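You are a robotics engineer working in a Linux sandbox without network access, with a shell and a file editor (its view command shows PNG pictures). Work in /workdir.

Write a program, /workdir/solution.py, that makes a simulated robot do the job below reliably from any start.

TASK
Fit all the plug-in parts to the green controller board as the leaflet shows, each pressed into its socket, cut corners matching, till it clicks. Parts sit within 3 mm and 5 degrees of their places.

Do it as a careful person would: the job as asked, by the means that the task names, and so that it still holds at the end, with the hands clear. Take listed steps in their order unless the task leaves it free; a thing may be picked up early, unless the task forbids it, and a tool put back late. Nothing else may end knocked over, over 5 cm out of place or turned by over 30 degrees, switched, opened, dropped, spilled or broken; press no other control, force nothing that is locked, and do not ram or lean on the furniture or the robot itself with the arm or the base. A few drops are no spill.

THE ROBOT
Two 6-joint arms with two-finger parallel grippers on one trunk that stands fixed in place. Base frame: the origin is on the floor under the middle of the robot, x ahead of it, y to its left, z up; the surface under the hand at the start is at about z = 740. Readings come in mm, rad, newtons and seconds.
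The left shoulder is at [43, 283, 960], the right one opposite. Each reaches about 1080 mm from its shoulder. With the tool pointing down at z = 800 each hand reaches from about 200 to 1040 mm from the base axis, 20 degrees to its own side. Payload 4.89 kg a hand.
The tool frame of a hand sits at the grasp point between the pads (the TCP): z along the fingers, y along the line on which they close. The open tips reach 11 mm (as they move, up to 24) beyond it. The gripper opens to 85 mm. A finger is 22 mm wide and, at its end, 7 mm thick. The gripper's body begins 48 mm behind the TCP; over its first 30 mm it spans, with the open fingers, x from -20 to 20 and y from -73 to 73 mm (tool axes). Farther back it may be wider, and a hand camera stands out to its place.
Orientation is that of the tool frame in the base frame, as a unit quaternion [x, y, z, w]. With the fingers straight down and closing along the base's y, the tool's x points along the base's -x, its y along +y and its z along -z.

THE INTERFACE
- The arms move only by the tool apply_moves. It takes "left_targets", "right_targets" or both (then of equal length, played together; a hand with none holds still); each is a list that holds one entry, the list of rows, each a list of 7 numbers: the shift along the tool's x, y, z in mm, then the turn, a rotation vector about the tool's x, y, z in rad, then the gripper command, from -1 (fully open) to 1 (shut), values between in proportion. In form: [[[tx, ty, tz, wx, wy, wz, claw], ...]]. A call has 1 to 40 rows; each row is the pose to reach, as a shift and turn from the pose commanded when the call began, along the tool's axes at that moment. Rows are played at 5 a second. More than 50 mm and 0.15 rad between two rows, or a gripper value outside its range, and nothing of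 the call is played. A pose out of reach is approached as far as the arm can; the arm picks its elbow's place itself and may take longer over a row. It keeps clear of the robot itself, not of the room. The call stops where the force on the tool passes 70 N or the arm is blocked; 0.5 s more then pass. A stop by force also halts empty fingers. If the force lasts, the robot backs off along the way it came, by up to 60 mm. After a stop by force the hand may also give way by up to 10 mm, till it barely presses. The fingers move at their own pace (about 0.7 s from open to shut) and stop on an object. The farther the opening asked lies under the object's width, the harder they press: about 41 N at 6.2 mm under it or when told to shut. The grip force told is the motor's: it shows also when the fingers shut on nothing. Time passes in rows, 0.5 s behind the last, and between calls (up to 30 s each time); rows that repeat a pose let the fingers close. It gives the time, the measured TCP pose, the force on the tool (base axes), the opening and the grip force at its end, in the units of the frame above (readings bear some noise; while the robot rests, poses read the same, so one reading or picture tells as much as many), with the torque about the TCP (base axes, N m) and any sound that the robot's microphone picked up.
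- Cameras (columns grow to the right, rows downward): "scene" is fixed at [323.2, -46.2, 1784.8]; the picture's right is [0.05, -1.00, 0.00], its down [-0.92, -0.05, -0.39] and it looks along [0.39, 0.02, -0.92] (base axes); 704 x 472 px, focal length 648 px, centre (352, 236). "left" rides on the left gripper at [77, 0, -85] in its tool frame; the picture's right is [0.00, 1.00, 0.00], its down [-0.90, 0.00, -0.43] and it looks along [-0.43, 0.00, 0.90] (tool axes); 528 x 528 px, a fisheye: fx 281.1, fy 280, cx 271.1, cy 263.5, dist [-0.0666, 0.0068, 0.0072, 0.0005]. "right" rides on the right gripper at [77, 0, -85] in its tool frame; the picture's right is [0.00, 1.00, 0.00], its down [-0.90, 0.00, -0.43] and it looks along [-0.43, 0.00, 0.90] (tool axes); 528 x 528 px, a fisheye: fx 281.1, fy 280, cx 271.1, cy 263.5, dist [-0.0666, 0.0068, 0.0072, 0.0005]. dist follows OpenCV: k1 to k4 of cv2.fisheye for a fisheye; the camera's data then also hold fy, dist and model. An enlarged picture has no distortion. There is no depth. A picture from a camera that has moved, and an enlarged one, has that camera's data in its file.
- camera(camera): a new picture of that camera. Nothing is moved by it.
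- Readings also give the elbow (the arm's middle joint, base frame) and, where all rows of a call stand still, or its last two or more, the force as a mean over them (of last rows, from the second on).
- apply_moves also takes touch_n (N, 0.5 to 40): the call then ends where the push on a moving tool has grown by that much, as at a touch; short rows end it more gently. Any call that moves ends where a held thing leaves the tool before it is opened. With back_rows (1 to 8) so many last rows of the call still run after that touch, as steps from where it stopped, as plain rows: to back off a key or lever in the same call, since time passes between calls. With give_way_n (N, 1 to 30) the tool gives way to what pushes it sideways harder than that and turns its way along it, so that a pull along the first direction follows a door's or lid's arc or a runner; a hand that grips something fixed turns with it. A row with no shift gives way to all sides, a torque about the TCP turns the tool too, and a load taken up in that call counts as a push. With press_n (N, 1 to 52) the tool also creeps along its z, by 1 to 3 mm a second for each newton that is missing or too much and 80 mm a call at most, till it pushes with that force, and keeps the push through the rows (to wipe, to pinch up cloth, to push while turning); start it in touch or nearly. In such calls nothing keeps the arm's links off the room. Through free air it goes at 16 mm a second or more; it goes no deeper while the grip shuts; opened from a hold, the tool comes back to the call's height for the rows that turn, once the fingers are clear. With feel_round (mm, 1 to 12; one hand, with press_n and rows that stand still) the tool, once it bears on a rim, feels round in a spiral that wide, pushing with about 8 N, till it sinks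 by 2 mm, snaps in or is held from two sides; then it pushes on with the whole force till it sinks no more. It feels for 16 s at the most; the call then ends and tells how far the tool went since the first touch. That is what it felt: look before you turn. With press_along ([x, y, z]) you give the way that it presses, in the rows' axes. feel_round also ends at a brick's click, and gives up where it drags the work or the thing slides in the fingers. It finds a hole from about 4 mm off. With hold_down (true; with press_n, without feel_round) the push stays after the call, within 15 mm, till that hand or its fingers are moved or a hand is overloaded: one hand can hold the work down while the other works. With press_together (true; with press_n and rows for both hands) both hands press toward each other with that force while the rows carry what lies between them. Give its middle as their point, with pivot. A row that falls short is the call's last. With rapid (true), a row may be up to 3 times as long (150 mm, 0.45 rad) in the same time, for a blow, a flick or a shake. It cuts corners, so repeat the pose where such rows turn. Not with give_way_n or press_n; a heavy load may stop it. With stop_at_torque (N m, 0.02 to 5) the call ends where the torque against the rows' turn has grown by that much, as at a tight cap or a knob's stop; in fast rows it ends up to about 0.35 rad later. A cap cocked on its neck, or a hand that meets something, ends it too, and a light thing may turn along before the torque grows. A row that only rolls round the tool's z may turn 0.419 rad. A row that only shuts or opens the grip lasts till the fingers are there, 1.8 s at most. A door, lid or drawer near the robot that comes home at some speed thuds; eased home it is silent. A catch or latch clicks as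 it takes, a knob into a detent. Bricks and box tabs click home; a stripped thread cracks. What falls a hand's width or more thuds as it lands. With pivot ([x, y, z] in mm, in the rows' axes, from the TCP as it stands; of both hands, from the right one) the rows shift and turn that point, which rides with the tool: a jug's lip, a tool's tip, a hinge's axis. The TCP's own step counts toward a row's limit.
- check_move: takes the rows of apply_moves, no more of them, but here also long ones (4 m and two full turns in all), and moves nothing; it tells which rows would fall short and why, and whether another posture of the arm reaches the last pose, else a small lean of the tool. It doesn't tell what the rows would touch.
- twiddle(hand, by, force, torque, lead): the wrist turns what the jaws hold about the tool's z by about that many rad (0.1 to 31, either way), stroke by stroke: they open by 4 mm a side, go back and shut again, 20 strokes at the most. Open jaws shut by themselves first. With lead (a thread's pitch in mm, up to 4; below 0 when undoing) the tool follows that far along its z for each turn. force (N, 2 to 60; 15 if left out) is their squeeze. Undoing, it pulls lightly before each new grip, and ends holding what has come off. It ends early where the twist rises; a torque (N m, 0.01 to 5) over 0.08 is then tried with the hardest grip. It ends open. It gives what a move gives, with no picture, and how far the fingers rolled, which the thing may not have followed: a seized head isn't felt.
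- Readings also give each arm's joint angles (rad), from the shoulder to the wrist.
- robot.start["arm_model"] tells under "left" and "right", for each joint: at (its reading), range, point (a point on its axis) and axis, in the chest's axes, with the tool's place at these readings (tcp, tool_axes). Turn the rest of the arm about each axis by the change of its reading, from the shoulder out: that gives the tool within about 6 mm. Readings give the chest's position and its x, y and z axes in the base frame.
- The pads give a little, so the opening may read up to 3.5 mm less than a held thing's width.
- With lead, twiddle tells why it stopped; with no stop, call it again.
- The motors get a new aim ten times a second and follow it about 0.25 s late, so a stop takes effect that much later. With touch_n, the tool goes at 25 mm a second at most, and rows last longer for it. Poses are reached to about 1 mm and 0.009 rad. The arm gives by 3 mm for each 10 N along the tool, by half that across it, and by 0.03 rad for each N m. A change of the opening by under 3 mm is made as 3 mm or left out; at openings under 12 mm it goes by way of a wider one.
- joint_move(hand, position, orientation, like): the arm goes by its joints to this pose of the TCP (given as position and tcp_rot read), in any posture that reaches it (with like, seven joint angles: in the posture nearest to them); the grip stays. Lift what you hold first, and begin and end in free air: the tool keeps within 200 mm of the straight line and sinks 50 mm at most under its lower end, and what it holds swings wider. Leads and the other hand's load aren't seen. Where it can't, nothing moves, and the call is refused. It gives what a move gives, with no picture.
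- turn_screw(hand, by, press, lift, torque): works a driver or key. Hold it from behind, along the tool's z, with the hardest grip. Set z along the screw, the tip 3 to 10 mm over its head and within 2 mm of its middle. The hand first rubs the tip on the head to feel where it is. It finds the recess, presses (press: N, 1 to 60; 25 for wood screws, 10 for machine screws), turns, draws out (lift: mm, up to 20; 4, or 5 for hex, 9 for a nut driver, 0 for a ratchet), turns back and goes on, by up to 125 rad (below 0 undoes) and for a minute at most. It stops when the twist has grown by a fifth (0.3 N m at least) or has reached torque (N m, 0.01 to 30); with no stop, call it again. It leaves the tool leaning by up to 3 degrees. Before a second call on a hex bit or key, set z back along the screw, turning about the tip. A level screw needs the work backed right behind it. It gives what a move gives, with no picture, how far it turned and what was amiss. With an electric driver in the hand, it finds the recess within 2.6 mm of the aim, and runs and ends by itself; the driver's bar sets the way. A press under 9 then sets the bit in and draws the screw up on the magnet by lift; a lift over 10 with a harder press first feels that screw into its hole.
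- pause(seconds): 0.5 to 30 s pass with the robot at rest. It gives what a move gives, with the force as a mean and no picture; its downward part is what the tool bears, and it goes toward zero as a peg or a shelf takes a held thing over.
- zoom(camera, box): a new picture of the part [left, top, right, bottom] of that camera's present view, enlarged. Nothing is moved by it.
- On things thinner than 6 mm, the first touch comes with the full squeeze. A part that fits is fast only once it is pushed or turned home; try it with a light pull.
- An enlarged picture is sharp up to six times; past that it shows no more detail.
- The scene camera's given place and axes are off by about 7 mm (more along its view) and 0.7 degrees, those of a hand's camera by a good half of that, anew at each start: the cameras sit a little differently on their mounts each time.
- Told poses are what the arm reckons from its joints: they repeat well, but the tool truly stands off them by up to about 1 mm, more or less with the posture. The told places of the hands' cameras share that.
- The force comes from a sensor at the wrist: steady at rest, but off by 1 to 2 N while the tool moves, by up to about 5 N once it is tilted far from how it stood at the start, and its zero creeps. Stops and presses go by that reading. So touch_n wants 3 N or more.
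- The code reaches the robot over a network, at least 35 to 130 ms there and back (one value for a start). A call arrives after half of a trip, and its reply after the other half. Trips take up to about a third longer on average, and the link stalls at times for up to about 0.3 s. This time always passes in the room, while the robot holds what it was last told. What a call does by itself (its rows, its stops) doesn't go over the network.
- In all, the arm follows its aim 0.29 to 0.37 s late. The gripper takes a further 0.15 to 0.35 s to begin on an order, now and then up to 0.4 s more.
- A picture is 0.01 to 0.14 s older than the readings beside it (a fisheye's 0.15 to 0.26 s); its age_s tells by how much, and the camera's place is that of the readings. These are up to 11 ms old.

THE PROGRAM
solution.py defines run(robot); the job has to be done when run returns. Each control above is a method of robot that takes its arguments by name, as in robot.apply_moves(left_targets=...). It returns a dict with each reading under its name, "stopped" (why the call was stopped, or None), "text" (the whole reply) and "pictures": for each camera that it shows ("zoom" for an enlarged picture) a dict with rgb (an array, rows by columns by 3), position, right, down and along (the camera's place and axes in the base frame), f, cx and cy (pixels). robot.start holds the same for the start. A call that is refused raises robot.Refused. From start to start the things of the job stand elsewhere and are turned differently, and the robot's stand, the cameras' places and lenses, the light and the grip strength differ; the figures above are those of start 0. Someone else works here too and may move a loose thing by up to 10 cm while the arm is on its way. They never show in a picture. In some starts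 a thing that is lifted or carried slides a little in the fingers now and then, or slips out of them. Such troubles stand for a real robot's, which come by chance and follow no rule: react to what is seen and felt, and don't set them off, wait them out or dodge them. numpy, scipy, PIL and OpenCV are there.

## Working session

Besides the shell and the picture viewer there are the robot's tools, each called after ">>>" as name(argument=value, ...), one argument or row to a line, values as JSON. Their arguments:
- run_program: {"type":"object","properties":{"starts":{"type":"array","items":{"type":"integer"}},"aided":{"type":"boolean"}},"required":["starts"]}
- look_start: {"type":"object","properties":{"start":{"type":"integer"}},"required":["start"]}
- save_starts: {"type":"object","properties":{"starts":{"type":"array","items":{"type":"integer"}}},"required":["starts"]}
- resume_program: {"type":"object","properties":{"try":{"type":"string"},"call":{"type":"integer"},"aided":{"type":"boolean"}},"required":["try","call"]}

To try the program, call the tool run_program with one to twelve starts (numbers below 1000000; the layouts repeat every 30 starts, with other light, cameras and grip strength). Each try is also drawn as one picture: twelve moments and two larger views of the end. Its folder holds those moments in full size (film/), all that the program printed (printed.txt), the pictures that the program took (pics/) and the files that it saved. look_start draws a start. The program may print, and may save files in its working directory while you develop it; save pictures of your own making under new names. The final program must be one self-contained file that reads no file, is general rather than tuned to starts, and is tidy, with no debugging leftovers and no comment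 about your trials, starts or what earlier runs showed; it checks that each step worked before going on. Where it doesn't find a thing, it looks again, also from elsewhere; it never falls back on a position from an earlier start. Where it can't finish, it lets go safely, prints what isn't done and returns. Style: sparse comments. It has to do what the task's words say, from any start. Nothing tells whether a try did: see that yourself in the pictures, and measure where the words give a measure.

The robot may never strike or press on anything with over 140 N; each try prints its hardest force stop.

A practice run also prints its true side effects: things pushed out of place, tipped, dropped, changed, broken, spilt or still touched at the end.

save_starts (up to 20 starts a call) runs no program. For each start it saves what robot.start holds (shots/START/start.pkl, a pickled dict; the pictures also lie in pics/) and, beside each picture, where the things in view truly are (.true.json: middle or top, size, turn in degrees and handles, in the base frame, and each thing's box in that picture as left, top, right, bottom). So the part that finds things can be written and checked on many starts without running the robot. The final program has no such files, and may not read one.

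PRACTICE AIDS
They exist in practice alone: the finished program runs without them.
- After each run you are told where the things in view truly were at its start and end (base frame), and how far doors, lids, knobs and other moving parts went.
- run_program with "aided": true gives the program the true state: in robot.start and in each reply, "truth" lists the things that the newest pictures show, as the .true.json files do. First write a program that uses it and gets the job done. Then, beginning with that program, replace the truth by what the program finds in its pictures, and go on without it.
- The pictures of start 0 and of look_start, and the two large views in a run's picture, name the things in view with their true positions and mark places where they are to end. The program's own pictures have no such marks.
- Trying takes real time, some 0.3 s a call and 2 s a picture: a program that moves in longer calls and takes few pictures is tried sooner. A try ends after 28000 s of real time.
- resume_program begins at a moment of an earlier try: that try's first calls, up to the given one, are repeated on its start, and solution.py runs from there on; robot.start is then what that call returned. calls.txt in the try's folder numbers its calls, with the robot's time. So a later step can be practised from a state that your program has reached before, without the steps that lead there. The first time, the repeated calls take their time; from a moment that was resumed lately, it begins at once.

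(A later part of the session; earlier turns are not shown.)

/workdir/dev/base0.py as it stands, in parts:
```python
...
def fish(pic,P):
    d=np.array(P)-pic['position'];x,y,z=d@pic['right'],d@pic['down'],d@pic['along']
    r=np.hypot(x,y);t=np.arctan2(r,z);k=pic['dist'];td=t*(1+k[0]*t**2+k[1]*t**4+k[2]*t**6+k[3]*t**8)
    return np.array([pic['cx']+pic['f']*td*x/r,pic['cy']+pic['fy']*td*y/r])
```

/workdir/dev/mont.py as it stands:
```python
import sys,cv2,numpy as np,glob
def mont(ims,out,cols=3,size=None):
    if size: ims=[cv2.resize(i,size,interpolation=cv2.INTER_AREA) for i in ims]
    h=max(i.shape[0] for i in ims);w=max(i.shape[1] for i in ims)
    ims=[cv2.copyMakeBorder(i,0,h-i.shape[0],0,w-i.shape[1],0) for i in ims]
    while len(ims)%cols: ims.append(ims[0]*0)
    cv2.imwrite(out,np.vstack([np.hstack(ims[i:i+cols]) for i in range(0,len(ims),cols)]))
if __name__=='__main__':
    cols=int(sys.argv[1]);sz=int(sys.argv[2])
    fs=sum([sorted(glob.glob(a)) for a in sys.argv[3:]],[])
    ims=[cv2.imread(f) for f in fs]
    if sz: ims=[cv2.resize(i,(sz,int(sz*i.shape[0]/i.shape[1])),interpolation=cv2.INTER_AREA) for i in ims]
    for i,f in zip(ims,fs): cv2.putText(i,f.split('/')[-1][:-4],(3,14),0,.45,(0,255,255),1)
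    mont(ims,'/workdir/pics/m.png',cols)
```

View /workdir/pics/m.png

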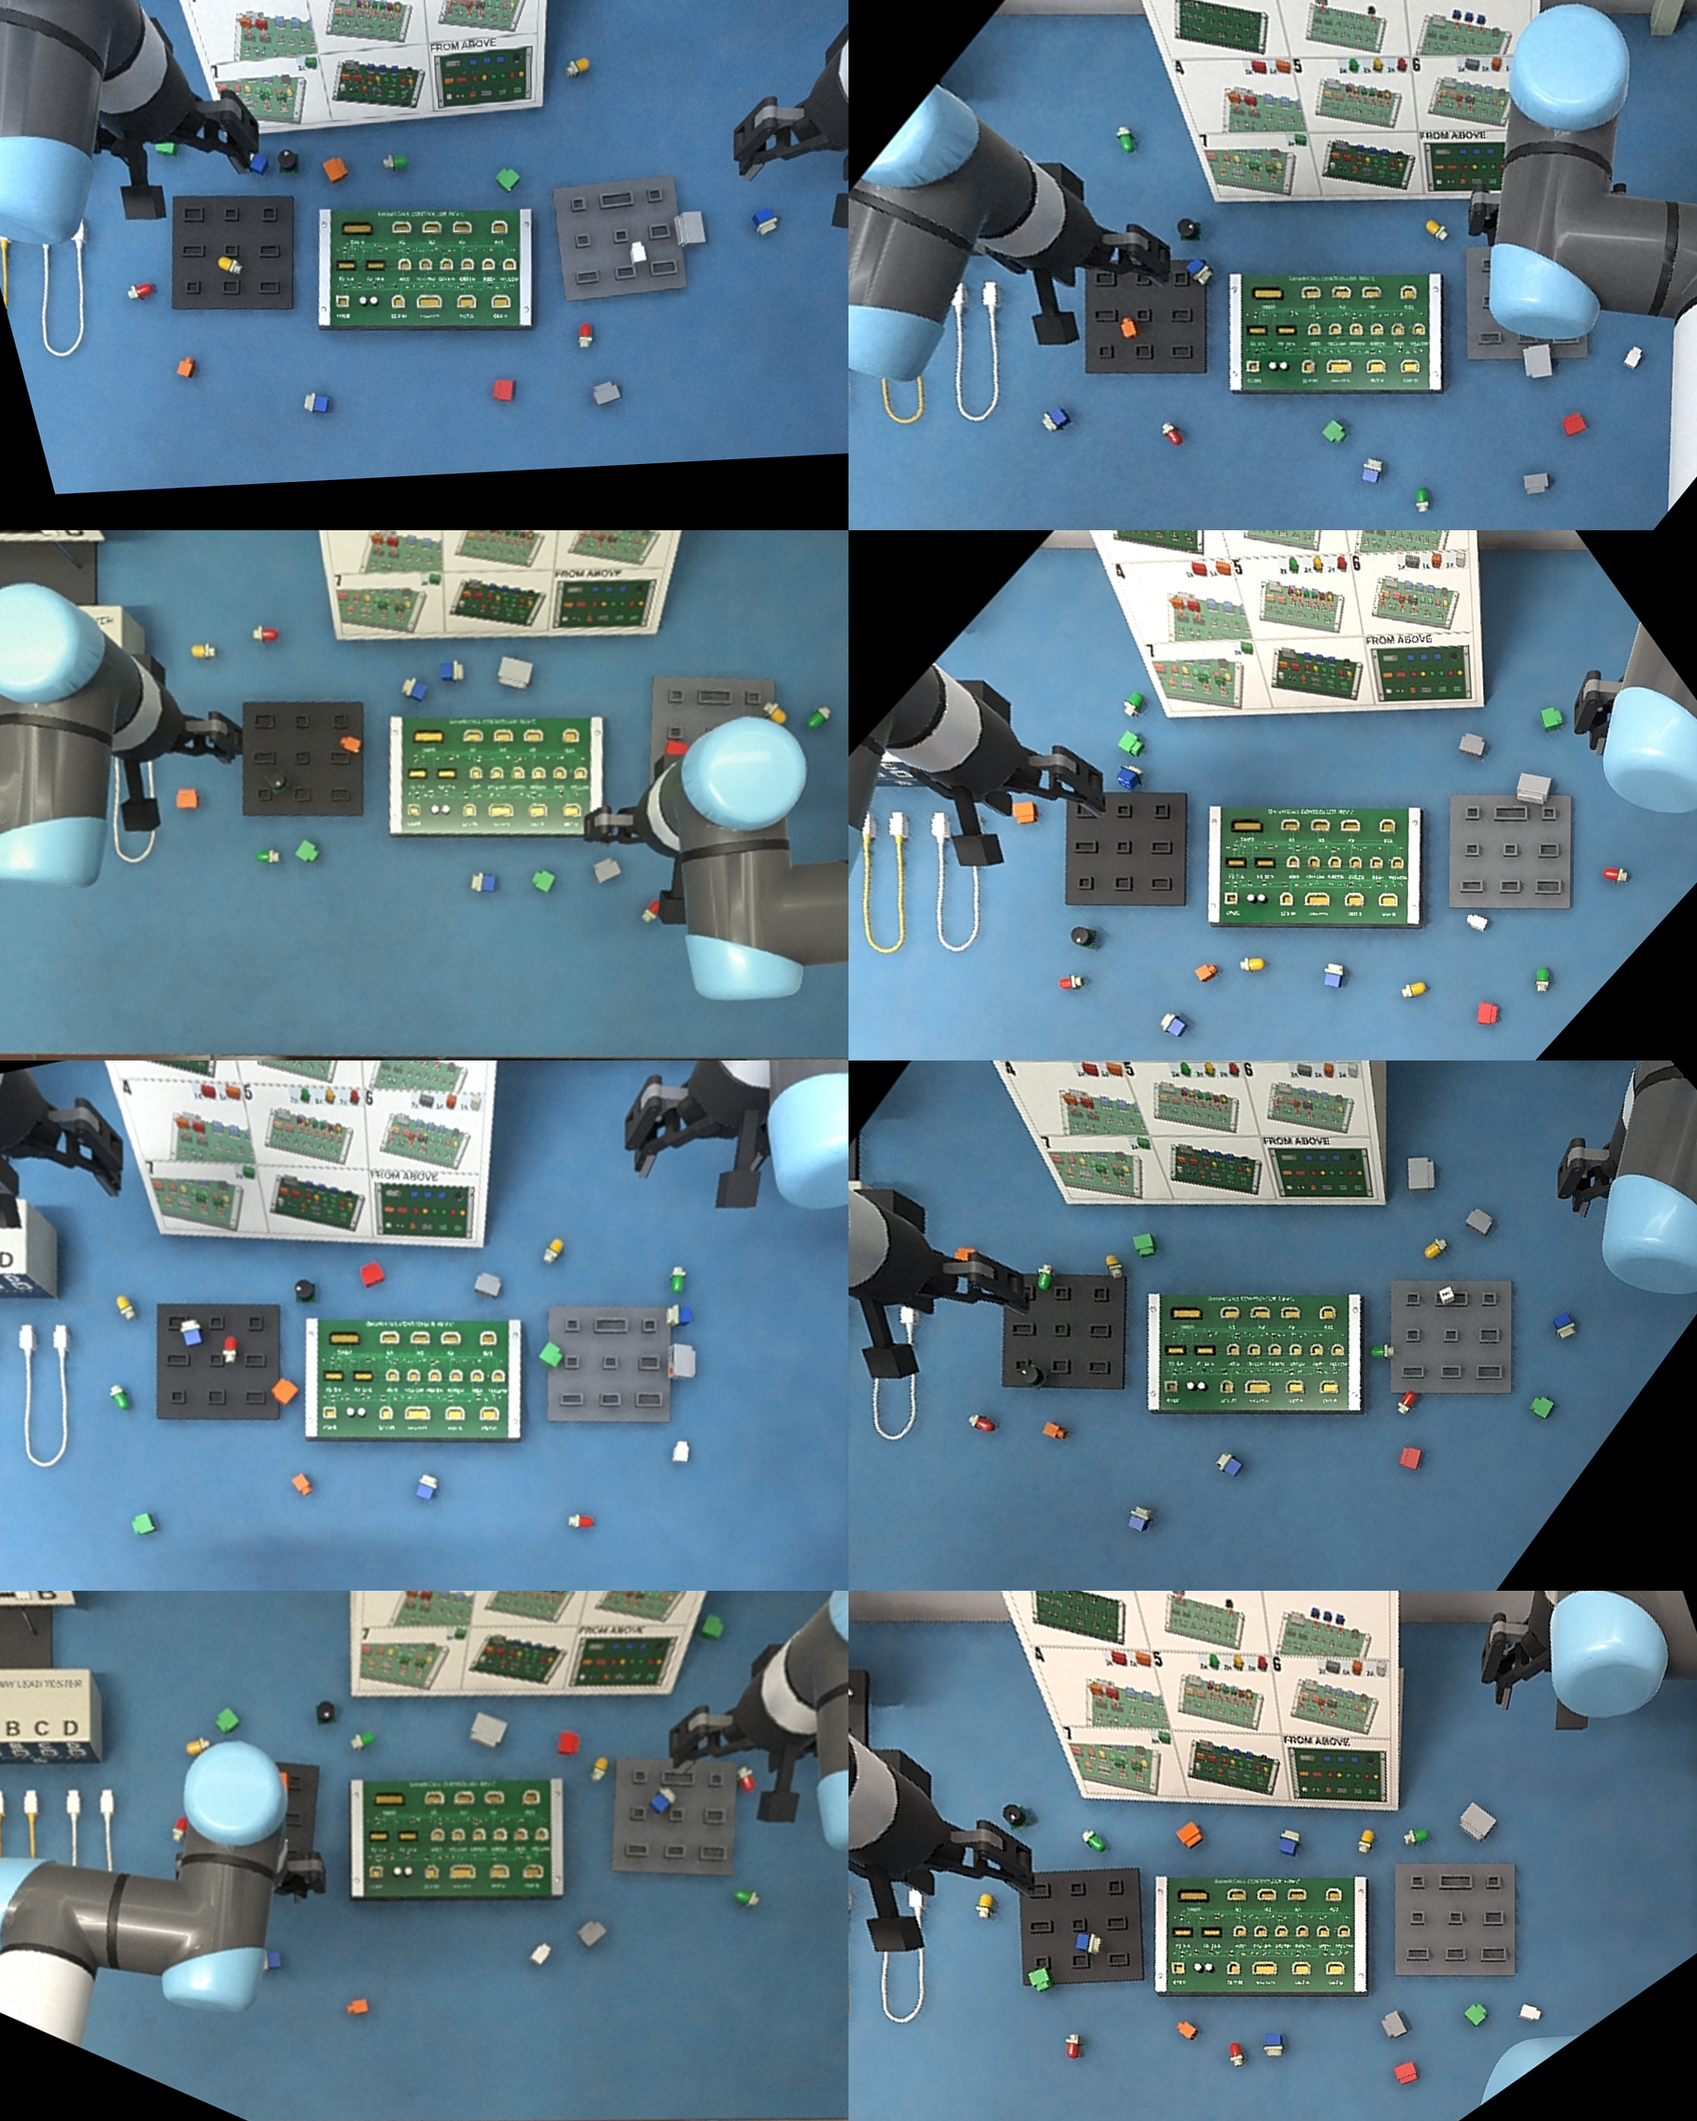

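```bash
cd /workdir; cat > dev/base1.py <<'E'
import time, pickle
import numpy as np, cv2
from scipy.spatial.transform import Rotation as Rot
DOWN=np.diag([-1.,1,-1])
rad=np.radians
def Rz(a): return Rot.from_rotvec([0,0,a]).as_matrix()
def Ry(a): return Rot.from_rotvec([0,a,0]).as_matrix()
def Rx(a): return Rot.from_rotvec([a,0,0]).as_matrix()
def att(yaw,lean): return Rz(yaw)@Ry(-lean)@DOWN
CAM=np.array([77.,0,-85]);AL=np.array([-.431,0,.902])
DATA=[]
class Arm:
    def __init__(s,robot,side):
        s.r=robot;s.side=side;s.upd(robot.start);s.g=-1;s.yaw=0;s.lean=0
    def upd(s,r):
        s.last=r
        s.p=np.array(r[s.side+'_position']);s.R=Rot.from_quat(r[s.side+'_tcp_rot']).as_matrix()
    def go(s,p,yaw=None,lean=None,g=None,step=40,rest=1,**kw):
        if yaw is None:yaw=s.yaw
        if lean is None:lean=s.lean
        if g is not None:s.g=g
        d=s.R.T@(np.array(p)-s.p)
        n=int(max(1,np.ceil(np.linalg.norm(d)/step),np.ceil(np.hypot(yaw-s.yaw,lean-s.lean)/.13)))
        rows=[[*(d*k/n),*Rot.from_matrix(s.R.T@att(s.yaw+(yaw-s.yaw)*k/n,s.lean+(lean-s.lean)*k/n)).as_rotvec(),s.g] for k in range(1,n+1)]
        rows+=[rows[-1]]*rest
        r=s.r.apply_moves(**{s.side+'_targets':[[[float(x) for x in q] for q in rows]]},**kw)
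        s.yaw,s.lean=yaw,lean
        s.upd(r)
        if r['stopped']: print('STOP',r['stopped'])
        return r
    def aim(s,P,dist,yaw,lean):
        R=att(yaw,lean)
        return s.go(np.array(P)-R@(CAM+AL*dist),yaw,lean)
    def zoom(s,P,h,tag):
        c=s.p+s.R@CAM;d=s.R.T@(np.array(P)-c)
        x,y,z=d[1],d@[-.902,0,-.431],d@AL
        r=np.hypot(x,y)+1e-9;t=np.arctan2(r,z);td=t*(1-.0666*t*t+.0068*t**4+.0072*t**6)
        u=(271.1+281.1*td*x/r,263.5+280*td*y/r)
        r=s.r.zoom(camera=s.side,box=[int(u[0]-h),int(u[1]-h),int(u[0]+h),int(u[1]+h)])
        s.upd(r)
        DATA.append(dict(tag=tag,side=s.side,p=s.p,R=s.R,pic=r['pictures']['zoom'],truth=r.get('truth')))
    def shot(s,tag):
        r=s.r.camera(camera=s.side);s.upd(r)
        DATA.append(dict(tag=tag,side=s.side,p=s.p,R=s.R,pic=r['pictures'][s.side],truth=r.get('truth')))
def save():
    for d in DATA: d['pic']=dict(d['pic'],rgb=cv2.imencode('.png',d['pic']['rgb'])[1])
    pickle.dump(DATA,open('data.pkl','wb'))
E
cat dev/base1.py > solution.py; cat >> solution.py <<'E'
def run(robot):
  try:
    L=Arm(robot,'left');R=Arm(robot,'right')
    B=[650,15,755]
    for A,O,sg in ((L,R,1),(R,L,-1)):
        O.go([450,-sg*480,1050],0,0)
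        for yaw,lean,dist in [(0,0,330),(0,-25,330),(0,25,330),(80,0,330),(80,-25,300),(-80,0,330),(-80,20,330),(-140*sg,0,330),(0,0,230)]:
            A.aim(B,dist,rad(yaw),rad(lean));A.zoom(B,125 if dist>250 else 150,'board')
            print(A.side,yaw,lean,A.p,A.last[A.side+'_joint angles'])
        if sg==1:
            for P in ([700,105,760],[700,35,760],[700,-35,760],[700,-85,760],[650,105,760],[650,35,760],[600,115,760],[600,35,760],[600,-50,760]):
                A.aim(P,170,0,rad(-25));A.zoom(P,70,'sock')
            A.aim([850,50,850],400,0,rad(10));A.shot('leaf')
            A.go([650,350,1000],0,rad(10));A.shot('leaf')
        A.go([480,sg*30,900],0,0)
        for g in (-1,-.3,.3,.6,1):
            A.go([440,sg*30,780],g=g,rest=5)
            r=A.go([440,sg*30,745],step=2,touch_n=4)
            print('touch',g,A.p,r[A.side+'_grip_width'],r[A.side+'_wrist_force'])
        print(r['text'][:600])
        T=np.array([450,sg*40,850.])
        for i in range(4):
            A.go(T,g=-1);print('fix',A.p-T,Rot.from_matrix(A.R@DOWN).as_rotvec().round(4))
        A.go([450,sg*480,1050],0,0)
    R.go([500,-100,950],rad(90),0)
    P=[500,-100,1010]
    L.go([500,300,1000],rad(-90),0)
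    L.aim(P,330,rad(-90),rad(64.5));print(L.last['text'])
    for g in (-1,.3,1):
        R.go(R.p,g=g,rest=5);L.zoom(P,90,'grip');print(R.p,R.last['right_grip_width'])
    R.go(R.p,0,0,g=.3);L.zoom(P,130,'grip');print(R.p)
  finally: save()
E
```

```text
(no output)
```

>>> run_program(
  starts=[0],
)

```text
start 0: the program crashed; ended at 5 s after 3 calls; force stops 0; side effects: none; picture: runs/005_start0/film.png
truly, at the start (base frame, mm): grey timer module middle [713.0, -333.0, 752.0], turned 10.0 degrees; blue relay board middle [724.0, -433.0, 749.0], turned 115.0 degrees; blue relay board middle [485.0, 153.0, 749.0], turned -9.0 degrees; blue relay board middle [802.0, 235.0, 749.0], turned -24.0 degrees; black buzzer board middle [800.0, 190.0, 753.0], turned -1.0 degrees; orange fuse carrier middle [793.0, 129.0, 746.0], turned -155.0 degrees; red fuse carrier middle [503.0, -91.0, 746.0], turned -6.0 degrees; red lamp board middle [632.0, 385.0, 748.0], turned 22.0 degrees; yellow lamp board middle [929.0, -189.0, 748.0], turned 28.0 degrees; green lamp board middle [828.0, 417.0, 748.0], turned 129.0 degrees; green lamp board middle [803.0, 50.0, 748.0], turned 10.0 degrees; red lamp board middle [575.0, -199.0, 748.0], turned 86.0 degrees; yellow lamp board middle [664.0, 266.0, 755.0], turned 155.0 degrees; white coding block middle [682.0, -266.0, 753.0], turned -79.0 degrees; orange terminal block middle [532.0, 323.0, 747.0], turned -109.0 degrees; grey terminal block middle [499.0, -225.0, 747.0], turned -69.0 degrees
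truly, at the end (base frame, mm): grey timer module middle [713.0, -333.0, 752.0], turned 10.0 degrees; blue relay board middle [724.0, -433.0, 749.0], turned 115.0 degrees; blue relay board middle [485.0, 153.0, 749.0], turned -9.0 degrees; blue relay board middle [802.0, 235.0, 749.0], turned -24.0 degrees; black buzzer board middle [800.0, 190.0, 753.0], turned -1.0 degrees; orange fuse carrier middle [793.0, 129.0, 746.0], turned -155.0 degrees; red fuse carrier middle [503.0, -91.0, 746.0], turned -6.0 degrees; red lamp board middle [632.0, 385.0, 748.0], turned 22.0 degrees; yellow lamp board middle [929.0, -189.0, 748.0], turned 28.0 degrees; green lamp board middle [828.0, 417.0, 748.0], turned 129.0 degrees; green lamp board middle [803.0, 50.0, 748.0], turned 10.0 degrees; red lamp board middle [575.0, -199.0, 748.0], turned 86.0 degrees; yellow lamp board middle [664.0, 266.0, 755.0], turned 155.0 degrees; white coding block middle [682.0, -266.0, 753.0], turned -79.0 degrees; orange terminal block middle [532.0, 323.0, 747.0], turned -109.0 degrees; grey terminal block middle [499.0, -225.0, 747.0], turned -69.0 degrees
STOP stopped in row 8 (right hand): the arm was blocked; the commanded pose is now the measured one
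Traceback (most recent call last):
  File "solution.py", line 55, in run
    A.aim(B,dist,rad(yaw),rad(lean));A.zoom(B,125 if dist>250 else 150,'board')
                                     ~~~~~~^^^^^^^^^^^^^^^^^^^^^^^^^^^^^^^^^^^^
  File "solution.py", line 40, in zoom
    s.upd(r)
    ~~~~~^^^
  File "solution.py", line 17, in upd
    s.p=np.array(r[s.side+'_position']);s.R=Rot.from_quat(r[s.side+'_tcp_rot']).as_matrix()
                 ~^^^^^^^^^^^^^^^^^^^^
KeyError: 'left_position'
```

```bash
cd /workdir; cat runs/005_start0/calls.txt; ls runs/005_start0/film; cat > dev/kin.py <<'E'
import numpy as np,pickle
from scipy.spatial.transform import Rotation as Rot
from base1 import att,rad
d=pickle.load(open('/workdir/shots/0/start.pkl','rb'))
def fk(side,q):
    m=d['arm_model'][side];R=np.eye(3);t=np.array(d['chest position']);ax=[];pt=[]
    for i in range(7):
        a=np.array(m['axis'][i]);p=np.array(m['point'][i])
        ax.append(R@a);pt.append(R@p+t)
        Ri=Rot.from_rotvec(a*(q[i]-m['at'][i])).as_matrix()
        t=t+R@(p-Ri@p);R=R@Ri
    return R@m['tcp']+t,R@np.array(m['tool_axes']).T,np.array(ax),np.array(pt)
def ik(side,p,R,q=None):
    q=np.array(d['arm_model'][side]['at'] if q is None else q,float)
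    for it in range(100):
        p0,R0,ax,pt=fk(side,q)
        e=np.r_[(p-p0)/300,Rot.from_matrix(R@R0.T).as_rotvec()]
        if np.linalg.norm(e)<1e-4:break
        J=np.vstack([np.cross(ax,p0-pt).T/300,ax.T])
        dq=J.T@np.linalg.solve(J@J.T+1e-4*np.eye(6),e);q+=dq*min(1,.3/abs(dq).max())
    return q,pt
if __name__=='__main__':
    np.set_printoptions(precision=2,suppress=True)
    for p in ([450,-480,1050],[500,-450,1050],[400,-300,760],[340,-400,760]):
        q,pt=ik('right',np.array(p),att(0,0));print(p,q,pt[3:].round())
E
cd dev; python3 kin.py; cd ..; python3 dev/mont.py 2 600 runs/005_start0/film/0[69]* runs/005_start0/film/11*
```

```text
1 3.0 s apply_moves
2 5.2 s apply_moves
3 5.3 s zoom
00_0s.png
01_0s.png
02_0s.png
03_5s.png
04_5s.png
05_5s.png
06_5s.png
07_5s.png
08_5s.png
09_5s.png
10_5s.png
11_5s.png
[450, -480, 1050] [-0.5  -0.27  0.    2.04  1.77  1.57 -0.5 ] [[ -36. -359. 1369.]
 [ 301. -544. 1292.]
 [ 362. -432. 1292.]
 [ 450. -480. 1192.]]
[500, -450, 1050] [-0.38 -0.15  0.    1.94  1.8   1.57 -0.38] [[   5. -391. 1380.]
 [ 360. -531. 1292.]
 [ 407. -413. 1292.]
 [ 500. -450. 1192.]]
[400, -300, 760] [-0.04  0.25  0.    2.56  2.8   1.57 -0.04] [[ 165. -417. 1372.]
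 [ 295. -423. 1002.]
 [ 300. -296. 1002.]
 [ 400. -300.  902.]]
[340, -400, 760] [-0.43  0.12  0.    2.78  2.89  1.57 -0.43] [[ 108. -434. 1382.]
 [ 196. -474. 1002.]
 [ 249. -359. 1002.]
 [ 340. -400.  902.]]
```

View /workdir/pics/m.png

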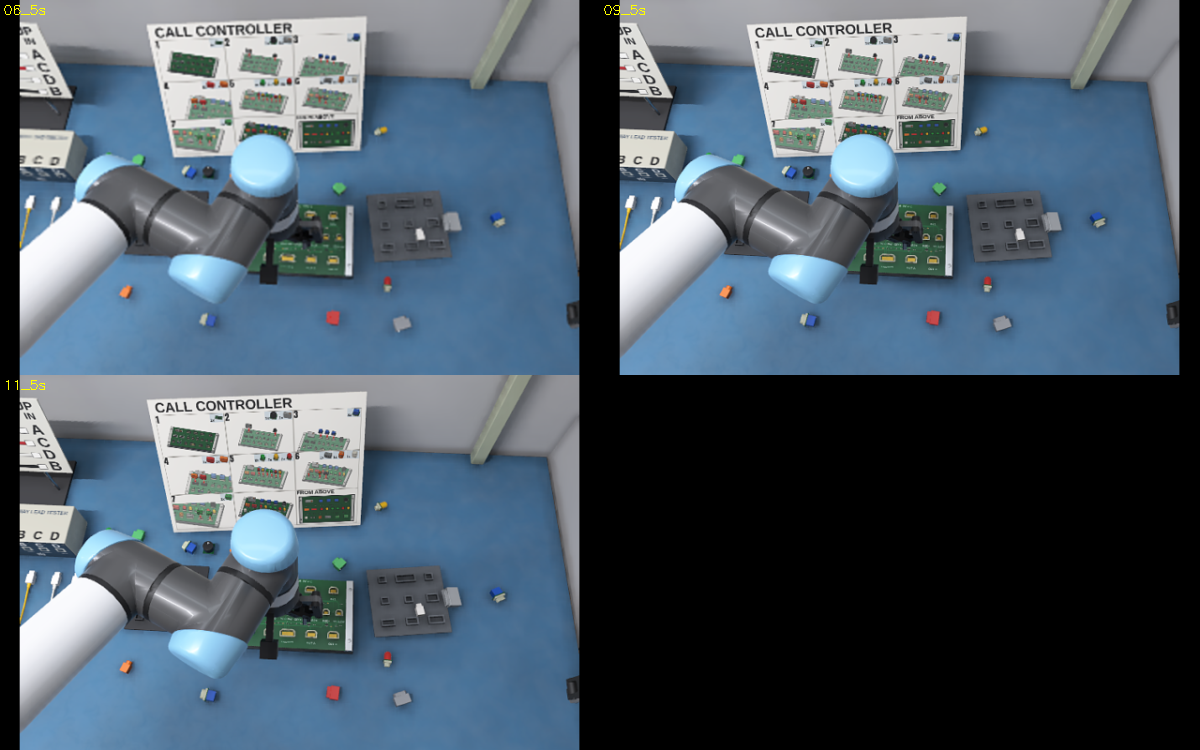

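```bash
cd /workdir; python3 -c "
import pickle,numpy as np,cv2
def bp(s,u,v,z=740):
    p=pickle.load(open(f'shots/{s}/start.pkl','rb'))['pictures']['scene']
    d=p['along']+p['right']*(u-p['cx'])/p['f']+p['down']*(v-p['cy'])/p['f']
    return (p['position']+d*(z-p['position'][2])/d[2]).round()
print('s2 table corners',bp(2,620,215),bp(2,335,150),'floor/wall',bp(2,580,445,0),bp(2,660,465,0))
print('s5 corners',bp(5,703,125),bp(5,440,45), 'front',bp(5,480,471))
print('s8 corners',bp(8,682,296),bp(8,500,20),'front',bp(8,250,450),'floor/wall',bp(8,600,352,0),bp(8,650,420,0))
print('s3 corners',bp(3,676,78),bp(3,684,440),bp(3,0,362))
print('s0',bp(0,668,100),bp(0,703,230))
"; cp shots/8/pics/000_scene.png pics/a.png; python3 dev/mont.py 2 704 shots/8/pics/000_scene.png shots/1/pics/000_right.png
```

```text
s2 table corners [ 281. -543.  740.] [1048. -538.  740.] floor/wall [ 251. -603.    0.] [  51. -655.    0.]
s5 corners [ 258. -638.  740.] [ 889. -641.  740.] front [271. 322. 740.]
s8 corners [ 305. -639.  740.] [1104. -626.  740.] front [382. 320. 740.] floor/wall [ 287. -730.    0.] [  43. -761.    0.]
s3 corners [1111. -704.  740.] [ 320. -705.  740.] [311. 677. 740.]
s0 [1077. -614.  740.] [ 806. -638.  740.]
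```

View /workdir/pics/m.png

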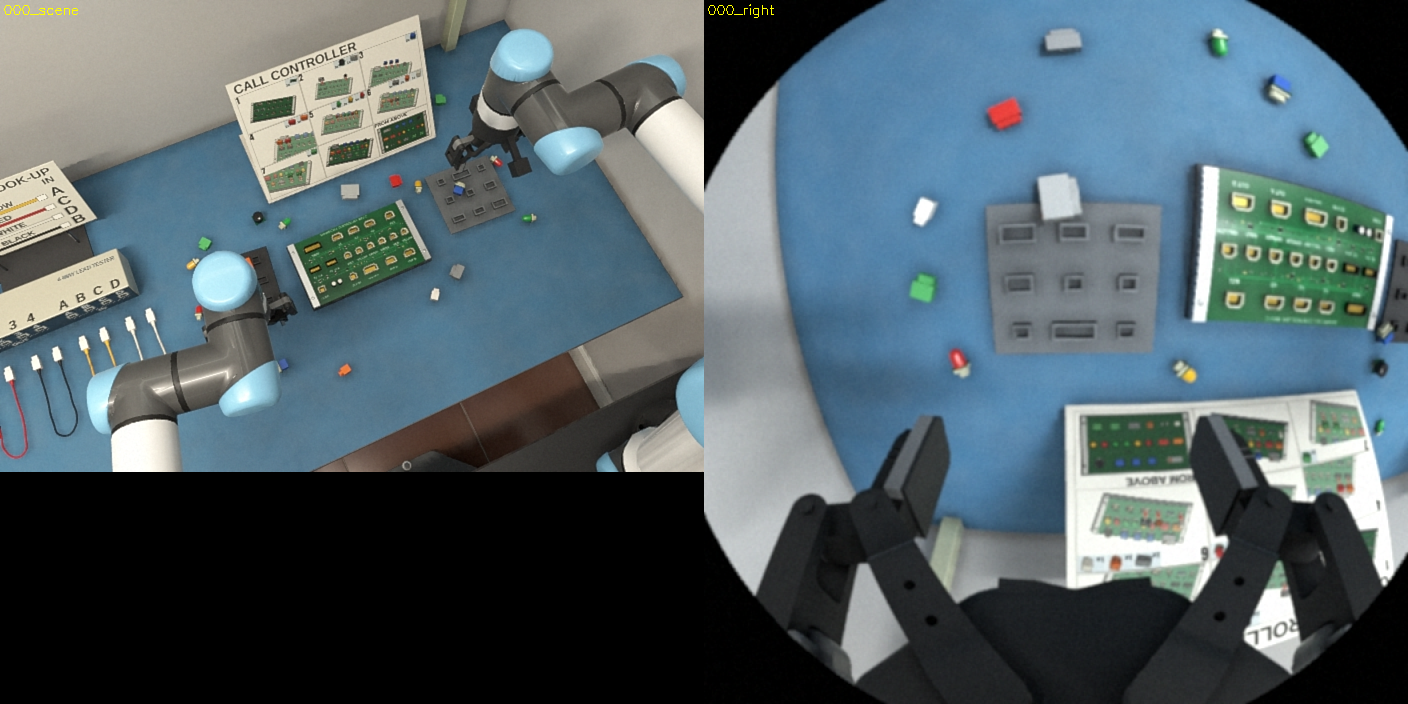

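```bash
cd /workdir; cat > solution.py <<'E'
def run(robot):
    print(robot.start['text'])
    robot.camera(camera='right')
E
```

```text
(no output)
```

>>> resume_program(
  try="005_start0",
  call=1,
)

```text
start 0: the program ran to its end; ended at 3 s after 1 calls; force stops 0; side effects: none; picture: runs/006_start0/film.png
truly, at the start (base frame, mm): grey timer module middle [713.0, -333.0, 752.0], turned 10.0 degrees; blue relay board middle [724.0, -433.0, 749.0], turned 115.0 degrees; blue relay board middle [485.0, 153.0, 749.0], turned -9.0 degrees; blue relay board middle [802.0, 235.0, 749.0], turned -24.0 degrees; black buzzer board middle [800.0, 190.0, 753.0], turned -1.0 degrees; orange fuse carrier middle [793.0, 129.0, 746.0], turned -155.0 degrees; red fuse carrier middle [503.0, -91.0, 746.0], turned -6.0 degrees; red lamp board middle [632.0, 385.0, 748.0], turned 22.0 degrees; yellow lamp board middle [929.0, -189.0, 748.0], turned 28.0 degrees; green lamp board middle [828.0, 417.0, 748.0], turned 129.0 degrees; green lamp board middle [803.0, 50.0, 748.0], turned 10.0 degrees; red lamp board middle [575.0, -199.0, 748.0], turned 86.0 degrees; yellow lamp board middle [664.0, 266.0, 755.0], turned 155.0 degrees; white coding block middle [682.0, -266.0, 753.0], turned -79.0 degrees; orange terminal block middle [532.0, 323.0, 747.0], turned -109.0 degrees; grey terminal block middle [499.0, -225.0, 747.0], turned -69.0 degrees
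truly, at the end (base frame, mm): grey timer module middle [713.0, -333.0, 752.0], turned 10.0 degrees; blue relay board middle [724.0, -433.0, 749.0], turned 115.0 degrees; blue relay board middle [485.0, 153.0, 749.0], turned -9.0 degrees; blue relay board middle [802.0, 235.0, 749.0], turned -24.0 degrees; black buzzer board middle [800.0, 190.0, 753.0], turned -1.0 degrees; orange fuse carrier middle [793.0, 129.0, 746.0], turned -155.0 degrees; red fuse carrier middle [503.0, -91.0, 746.0], turned -6.0 degrees; red lamp board middle [632.0, 385.0, 748.0], turned 22.0 degrees; yellow lamp board middle [929.0, -189.0, 748.0], turned 28.0 degrees; green lamp board middle [828.0, 417.0, 748.0], turned 129.0 degrees; green lamp board middle [803.0, 50.0, 748.0], turned 10.0 degrees; red lamp board middle [575.0, -199.0, 748.0], turned 86.0 degrees; yellow lamp board middle [664.0, 266.0, 755.0], turned 155.0 degrees; white coding block middle [682.0, -266.0, 753.0], turned -79.0 degrees; orange terminal block middle [532.0, 323.0, 747.0], turned -109.0 degrees; grey terminal block middle [499.0, -225.0, 747.0], turned -69.0 degrees
time: 3.0
left_position: [659.2, 208.5, 1064.9]
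left_tcp_rot: [0.0, 1.0, 0.0, 0.0]
left_wrist_force: [0.1, -0.4, -0.5]
left_moment: [0.07, 0.01, -0.01]
left_grip_width: 85.1
left_gripper_force: 0.0
left_joint angles: [0.126, 0.319, 0.0, 1.396, 1.716, 1.571, 0.127]
left_elbow: [191.2, 396.1, 1363.9]
right_position: [467.1, -455.7, 1051.9]
right_tcp_rot: [-0.001, 1.0, 0.001, 0.005]
right_wrist_force: [-0.7, -0.5, 0.2]
right_moment: [0.1, -0.12, -0.01]
right_grip_width: 85.1
right_gripper_force: 0.1
right_joint angles: [-0.424, -0.239, 0.0, 2.014, 1.785, 1.566, -0.428]
right_elbow: [-28.8, -372.3, 1373.1]
right joints allow a turn about the tool's z of: [3.491, -2.618]
the right forearm leant on something, up to 40 N
chest position: [0.3, -0.0, 959.8]
chest axes: [[1.0, -0.0001, 0.0], [0.0001, 1.0, 0.0], [0.0, 0.0, 1.0]]
stops so far: 1
stopped in row 8 (right hand): the arm was blocked; the commanded pose is now the measured one
```

```bash
cd /workdir; ls runs/006_start0/pics; cd dev; python3 -c "
from kin import *
import cv2,json,glob
p,R,ax,pt=fk('right',[-0.424, -0.239, 0.0, 2.014, 1.785, 1.566, -0.428]);print(p,pt.round())
f=sorted(glob.glob('../runs/006_start0/pics/*right.png'))[-1]
c=json.load(open(f[:-3]+'json'));im=cv2.imread(f)
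from base0 import fish
c={k:np.array(v) if isinstance(v,list) else v for k,v in c.items()}
for y in (-600,-650,-700):
  for x in range(200,1100,50):
    cv2.circle(im,tuple(fish(c,[x,y,740]).astype(int)),2,(0,0,255),-1)
cv2.imwrite('../pics/m.png',im)
"
```

```text
002_right.json
002_right.png
[ 467.43501249 -455.47588539 1052.16487527] [[  60. -420.  960.]
 [ 117. -294.  960.]
 [ 117. -294.  960.]
 [ -29. -372. 1373.]
 [ 321. -530. 1293.]
 [ 374. -414. 1293.]
 [ 466. -456. 1194.]]
```

View /workdir/pics/m.png

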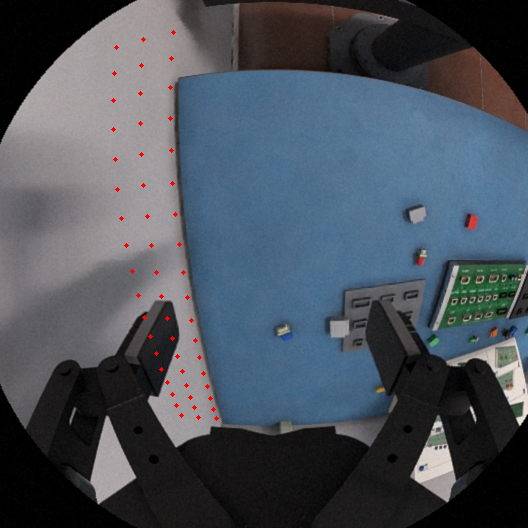

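```bash
cd /workdir; sed -i '/r=s.r.zoom(camera=s.side/{n;d}' dev/base1.py; sed -i 's/r=s.r.camera(camera=s.side);s.upd(r)/r=s.r.camera(camera=s.side)/' dev/base1.py
python3 - <<'E'
s=open('runs/005_start0/solution.py').read()
body=s[s.index('def run(robot)'):].replace("O.go([450,-sg*480,1050],0,0)","O.go(PARK[O.side],0,0)").replace("A.go([450,sg*480,1050],0,0)","A.go(PARK[A.side],0,0)")
open('solution.py','w').write(open('dev/base1.py').read()+"PARK={'left':[450,430,1080],'right':[440,-310,1080]}\n"+body.replace("print(A.side,yaw,lean,A.p,A.last[A.side+'_joint angles'])","").replace("print(L.last['text'])","print(L.p)").replace("print(r['text'][:600])","print(r['stopped'])"))
E
```

```text
(no output)
```

>>> run_program(
  starts=[0],
)

```text
start 0: the program ran to its end; ended at 175 s after 103 calls; force stops 0; side effects: none; picture: runs/007_start0/film.png
truly, at the start (base frame, mm): grey timer module middle [713.0, -333.0, 752.0], turned 10.0 degrees; blue relay board middle [724.0, -433.0, 749.0], turned 115.0 degrees; blue relay board middle [485.0, 153.0, 749.0], turned -9.0 degrees; blue relay board middle [802.0, 235.0, 749.0], turned -24.0 degrees; black buzzer board middle [800.0, 190.0, 753.0], turned -1.0 degrees; orange fuse carrier middle [793.0, 129.0, 746.0], turned -155.0 degrees; red fuse carrier middle [503.0, -91.0, 746.0], turned -6.0 degrees; red lamp board middle [632.0, 385.0, 748.0], turned 22.0 degrees; yellow lamp board middle [929.0, -189.0, 748.0], turned 28.0 degrees; green lamp board middle [828.0, 417.0, 748.0], turned 129.0 degrees; green lamp board middle [803.0, 50.0, 748.0], turned 10.0 degrees; red lamp board middle [575.0, -199.0, 748.0], turned 86.0 degrees; yellow lamp board middle [664.0, 266.0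, 755.0], turned 155.0 degrees; white coding block middle [682.0, -266.0, 753.0], turned -79.0 degrees; orange terminal block middle [532.0, 323.0, 747.0], turned -109.0 degrees; grey terminal block middle [499.0, -225.0, 747.0], turned -69.0 degrees
truly, at the end (base frame, mm): grey timer module middle [713.0, -333.0, 752.0], turned 10.0 degrees; blue relay board middle [724.0, -433.0, 749.0], turned 115.0 degrees; blue relay board middle [485.0, 153.0, 749.0], turned -9.0 degrees; blue relay board middle [802.0, 235.0, 749.0], turned -24.0 degrees; black buzzer board middle [800.0, 190.0, 753.0], turned -1.0 degrees; orange fuse carrier middle [793.0, 129.0, 746.0], turned -155.0 degrees; red fuse carrier middle [503.0, -91.0, 746.0], turned -6.0 degrees; red lamp board middle [632.0, 385.0, 748.0], turned 22.0 degrees; yellow lamp board middle [929.0, -189.0, 748.0], turned 28.0 degrees; green lamp board middle [828.0, 417.0, 748.0], turned 129.0 degrees; green lamp board middle [803.0, 50.0, 748.0], turned 10.0 degrees; red lamp board middle [575.0, -199.0, 748.0], turned 86.0 degrees; yellow lamp board middle [664.0, 266.0, 755.0], turned 155.0 degrees; white coding block middle [682.0, -266.0, 753.0], turned -79.0 degrees; orange terminal block middle [532.0, 323.0, 747.0], turned -109.0 degrees; grey terminal block middle [499.0, -225.0, 747.0], turned -69.0 degrees
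the force on the tool changed by as much as was asked; the commanded pose now lies on the row's line, as far along as the tool got
touch 0.3 [440.3  30.2 763.6] 30.4 [0.0, 0.3, 0.5]
STOP stopped in row 11 (left hand): the force on the tool changed by as much as was asked; the commanded pose now lies on the row's line, as far along as the tool got
touch 0.6 [439.9  30.1 764.1] 17.2 [0.6, -0.2, 0.3]
STOP stopped in row 11 (left hand): the force on the tool changed by as much as was asked; the commanded pose now lies on the row's line, as far along as the tool got
touch 1 [439.9  30.  763.6] 0.0 [0.2, -0.2, 0.5]
stopped in row 11 (left hand): the force on the tool changed by as much as was asked; the commanded pose now lies on the row's line, as far along as the tool got
fix [ 0.1 -0.7  0.6] [ 0.    -0.002 -0.002]
fix [ 0.   0.6 -0.7] [ 0.    -0.002 -0.002]
fix [ 0.2 -0.1  0.2] [0.    0.004 0.004]
fix [ 0.2 -0.1  0.3] [0.    0.004 0.002]
STOP stopped in row 17 (right hand): the force on the tool changed by as much as was asked; the commanded pose now lies on the row's line, as far along as the tool got
touch -1 [440.  -30.2 751. ] 85.1 [-0.2, -0.2, 1.8]
STOP stopped in row 13 (right hand): the force on the tool changed by as much as was asked; the commanded pose now lies on the row's line, as far along as the tool got
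touch -0.3 [440.4 -30.4 760. ] 55.2 [-0.2, -0.7, 1.7]
STOP stopped in row 11 (right hand): the force on the tool changed by as much as was asked; the commanded pose now lies on the row's line, as far along as the tool got
touch 0.3 [439.8 -29.4 763.3] 30.4 [0.5, -0.7, 0.6]
STOP stopped in row 11 (right hand): the force on the tool changed by as much as was asked; the commanded pose now lies on the row's line, as far along as the tool got
touch 0.6 [439.8 -29.6 764. ] 17.2 [-0.1, -0.9, 1.3]
STOP stopped in row 11 (right hand): the force on the tool changed by as much as was asked; the commanded pose now lies on the row's line, as far along as the tool got
touch 1 [439.9 -30.1 763.8] 0.0 [-0.1, -0.6, 1.1]
stopped in row 11 (right hand): the force on the tool changed by as much as was asked; the commanded pose now lies on the row's line, as far along as the tool got
fix [-0.2 -0.4  0. ] [0.008 0.    0.002]
fix [-0.2 -0.3 -0.1] [-0.002  0.    -0.008]
fix [1.  0.7 0. ] [-0.002  0.     0.002]
fix [ 0.  -0.6  0.1] [-0.002  0.     0.002]
[ 499.9  120.2 1043.1]
[500.9 -99.7 951.5] 85.1
[500.9 -99.6 951.6] 29.7
[501.  -99.7 951.6] 0.0
[501.1 -99.6 951.2]
```

```bash
cd /workdir; cat > dev/dat.py <<'E'
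import pickle,cv2,numpy as np
def load(f):
    D=pickle.load(open(f,'rb'))
    for d in D: d['pic']['rgb']=cv2.imdecode(d['pic']['rgb'],1)
    return D
E
cd dev; python3 -c "
from dat import *
from mont import mont
D=load('../runs/007_start0/data.pkl')
G=[d for d in D if d['tag']=='grip']
ims=[]
for d in G:
    p=d['pic'];xs=np.arange(-110,110,.5);zs=np.arange(200,-40,-.5)
    if d is G[-1]: xs=np.arange(-110,110,.5)
    Z,X=np.meshgrid(zs,xs,indexing='ij');P=np.stack([501+X,X*0-99.6,951.5+Z],-1)-p['position'];z=P@p['along']
    im=cv2.remap(p['rgb'][:,:,::-1].copy(),(p['cx']+p['f']*(P@p['right'])/z).astype('f'),(p['cy']+p['f']*(P@p['down'])/z).astype('f'),cv2.INTER_CUBIC)
    im=(255*(im/255)**.5).astype('uint8')
    for k in range(-100,101,20): cv2.line(im,(220+2*k,0),(220+2*k,480),(0,0,255) if k==0 else (255,200,0),1)
    for k in range(-40,201,20): cv2.line(im,(0,400-2*k),(440,400-2*k),(0,0,255) if k==0 else (255,200,0),1)
    ims.append(im)
mont(ims,'../pics/m.png',4)
mont([d['pic']['rgb'][:,:,::-1] for d in D if d['tag'] in('board',)][:9]+[d['pic']['rgb'][:,:,::-1] for d in D if d['tag']=='leaf']+[D[11]['pic']['rgb'][:,:,::-1]],'../pics/m2.png',4,(380,380))
"
```

```text
(no output)
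```

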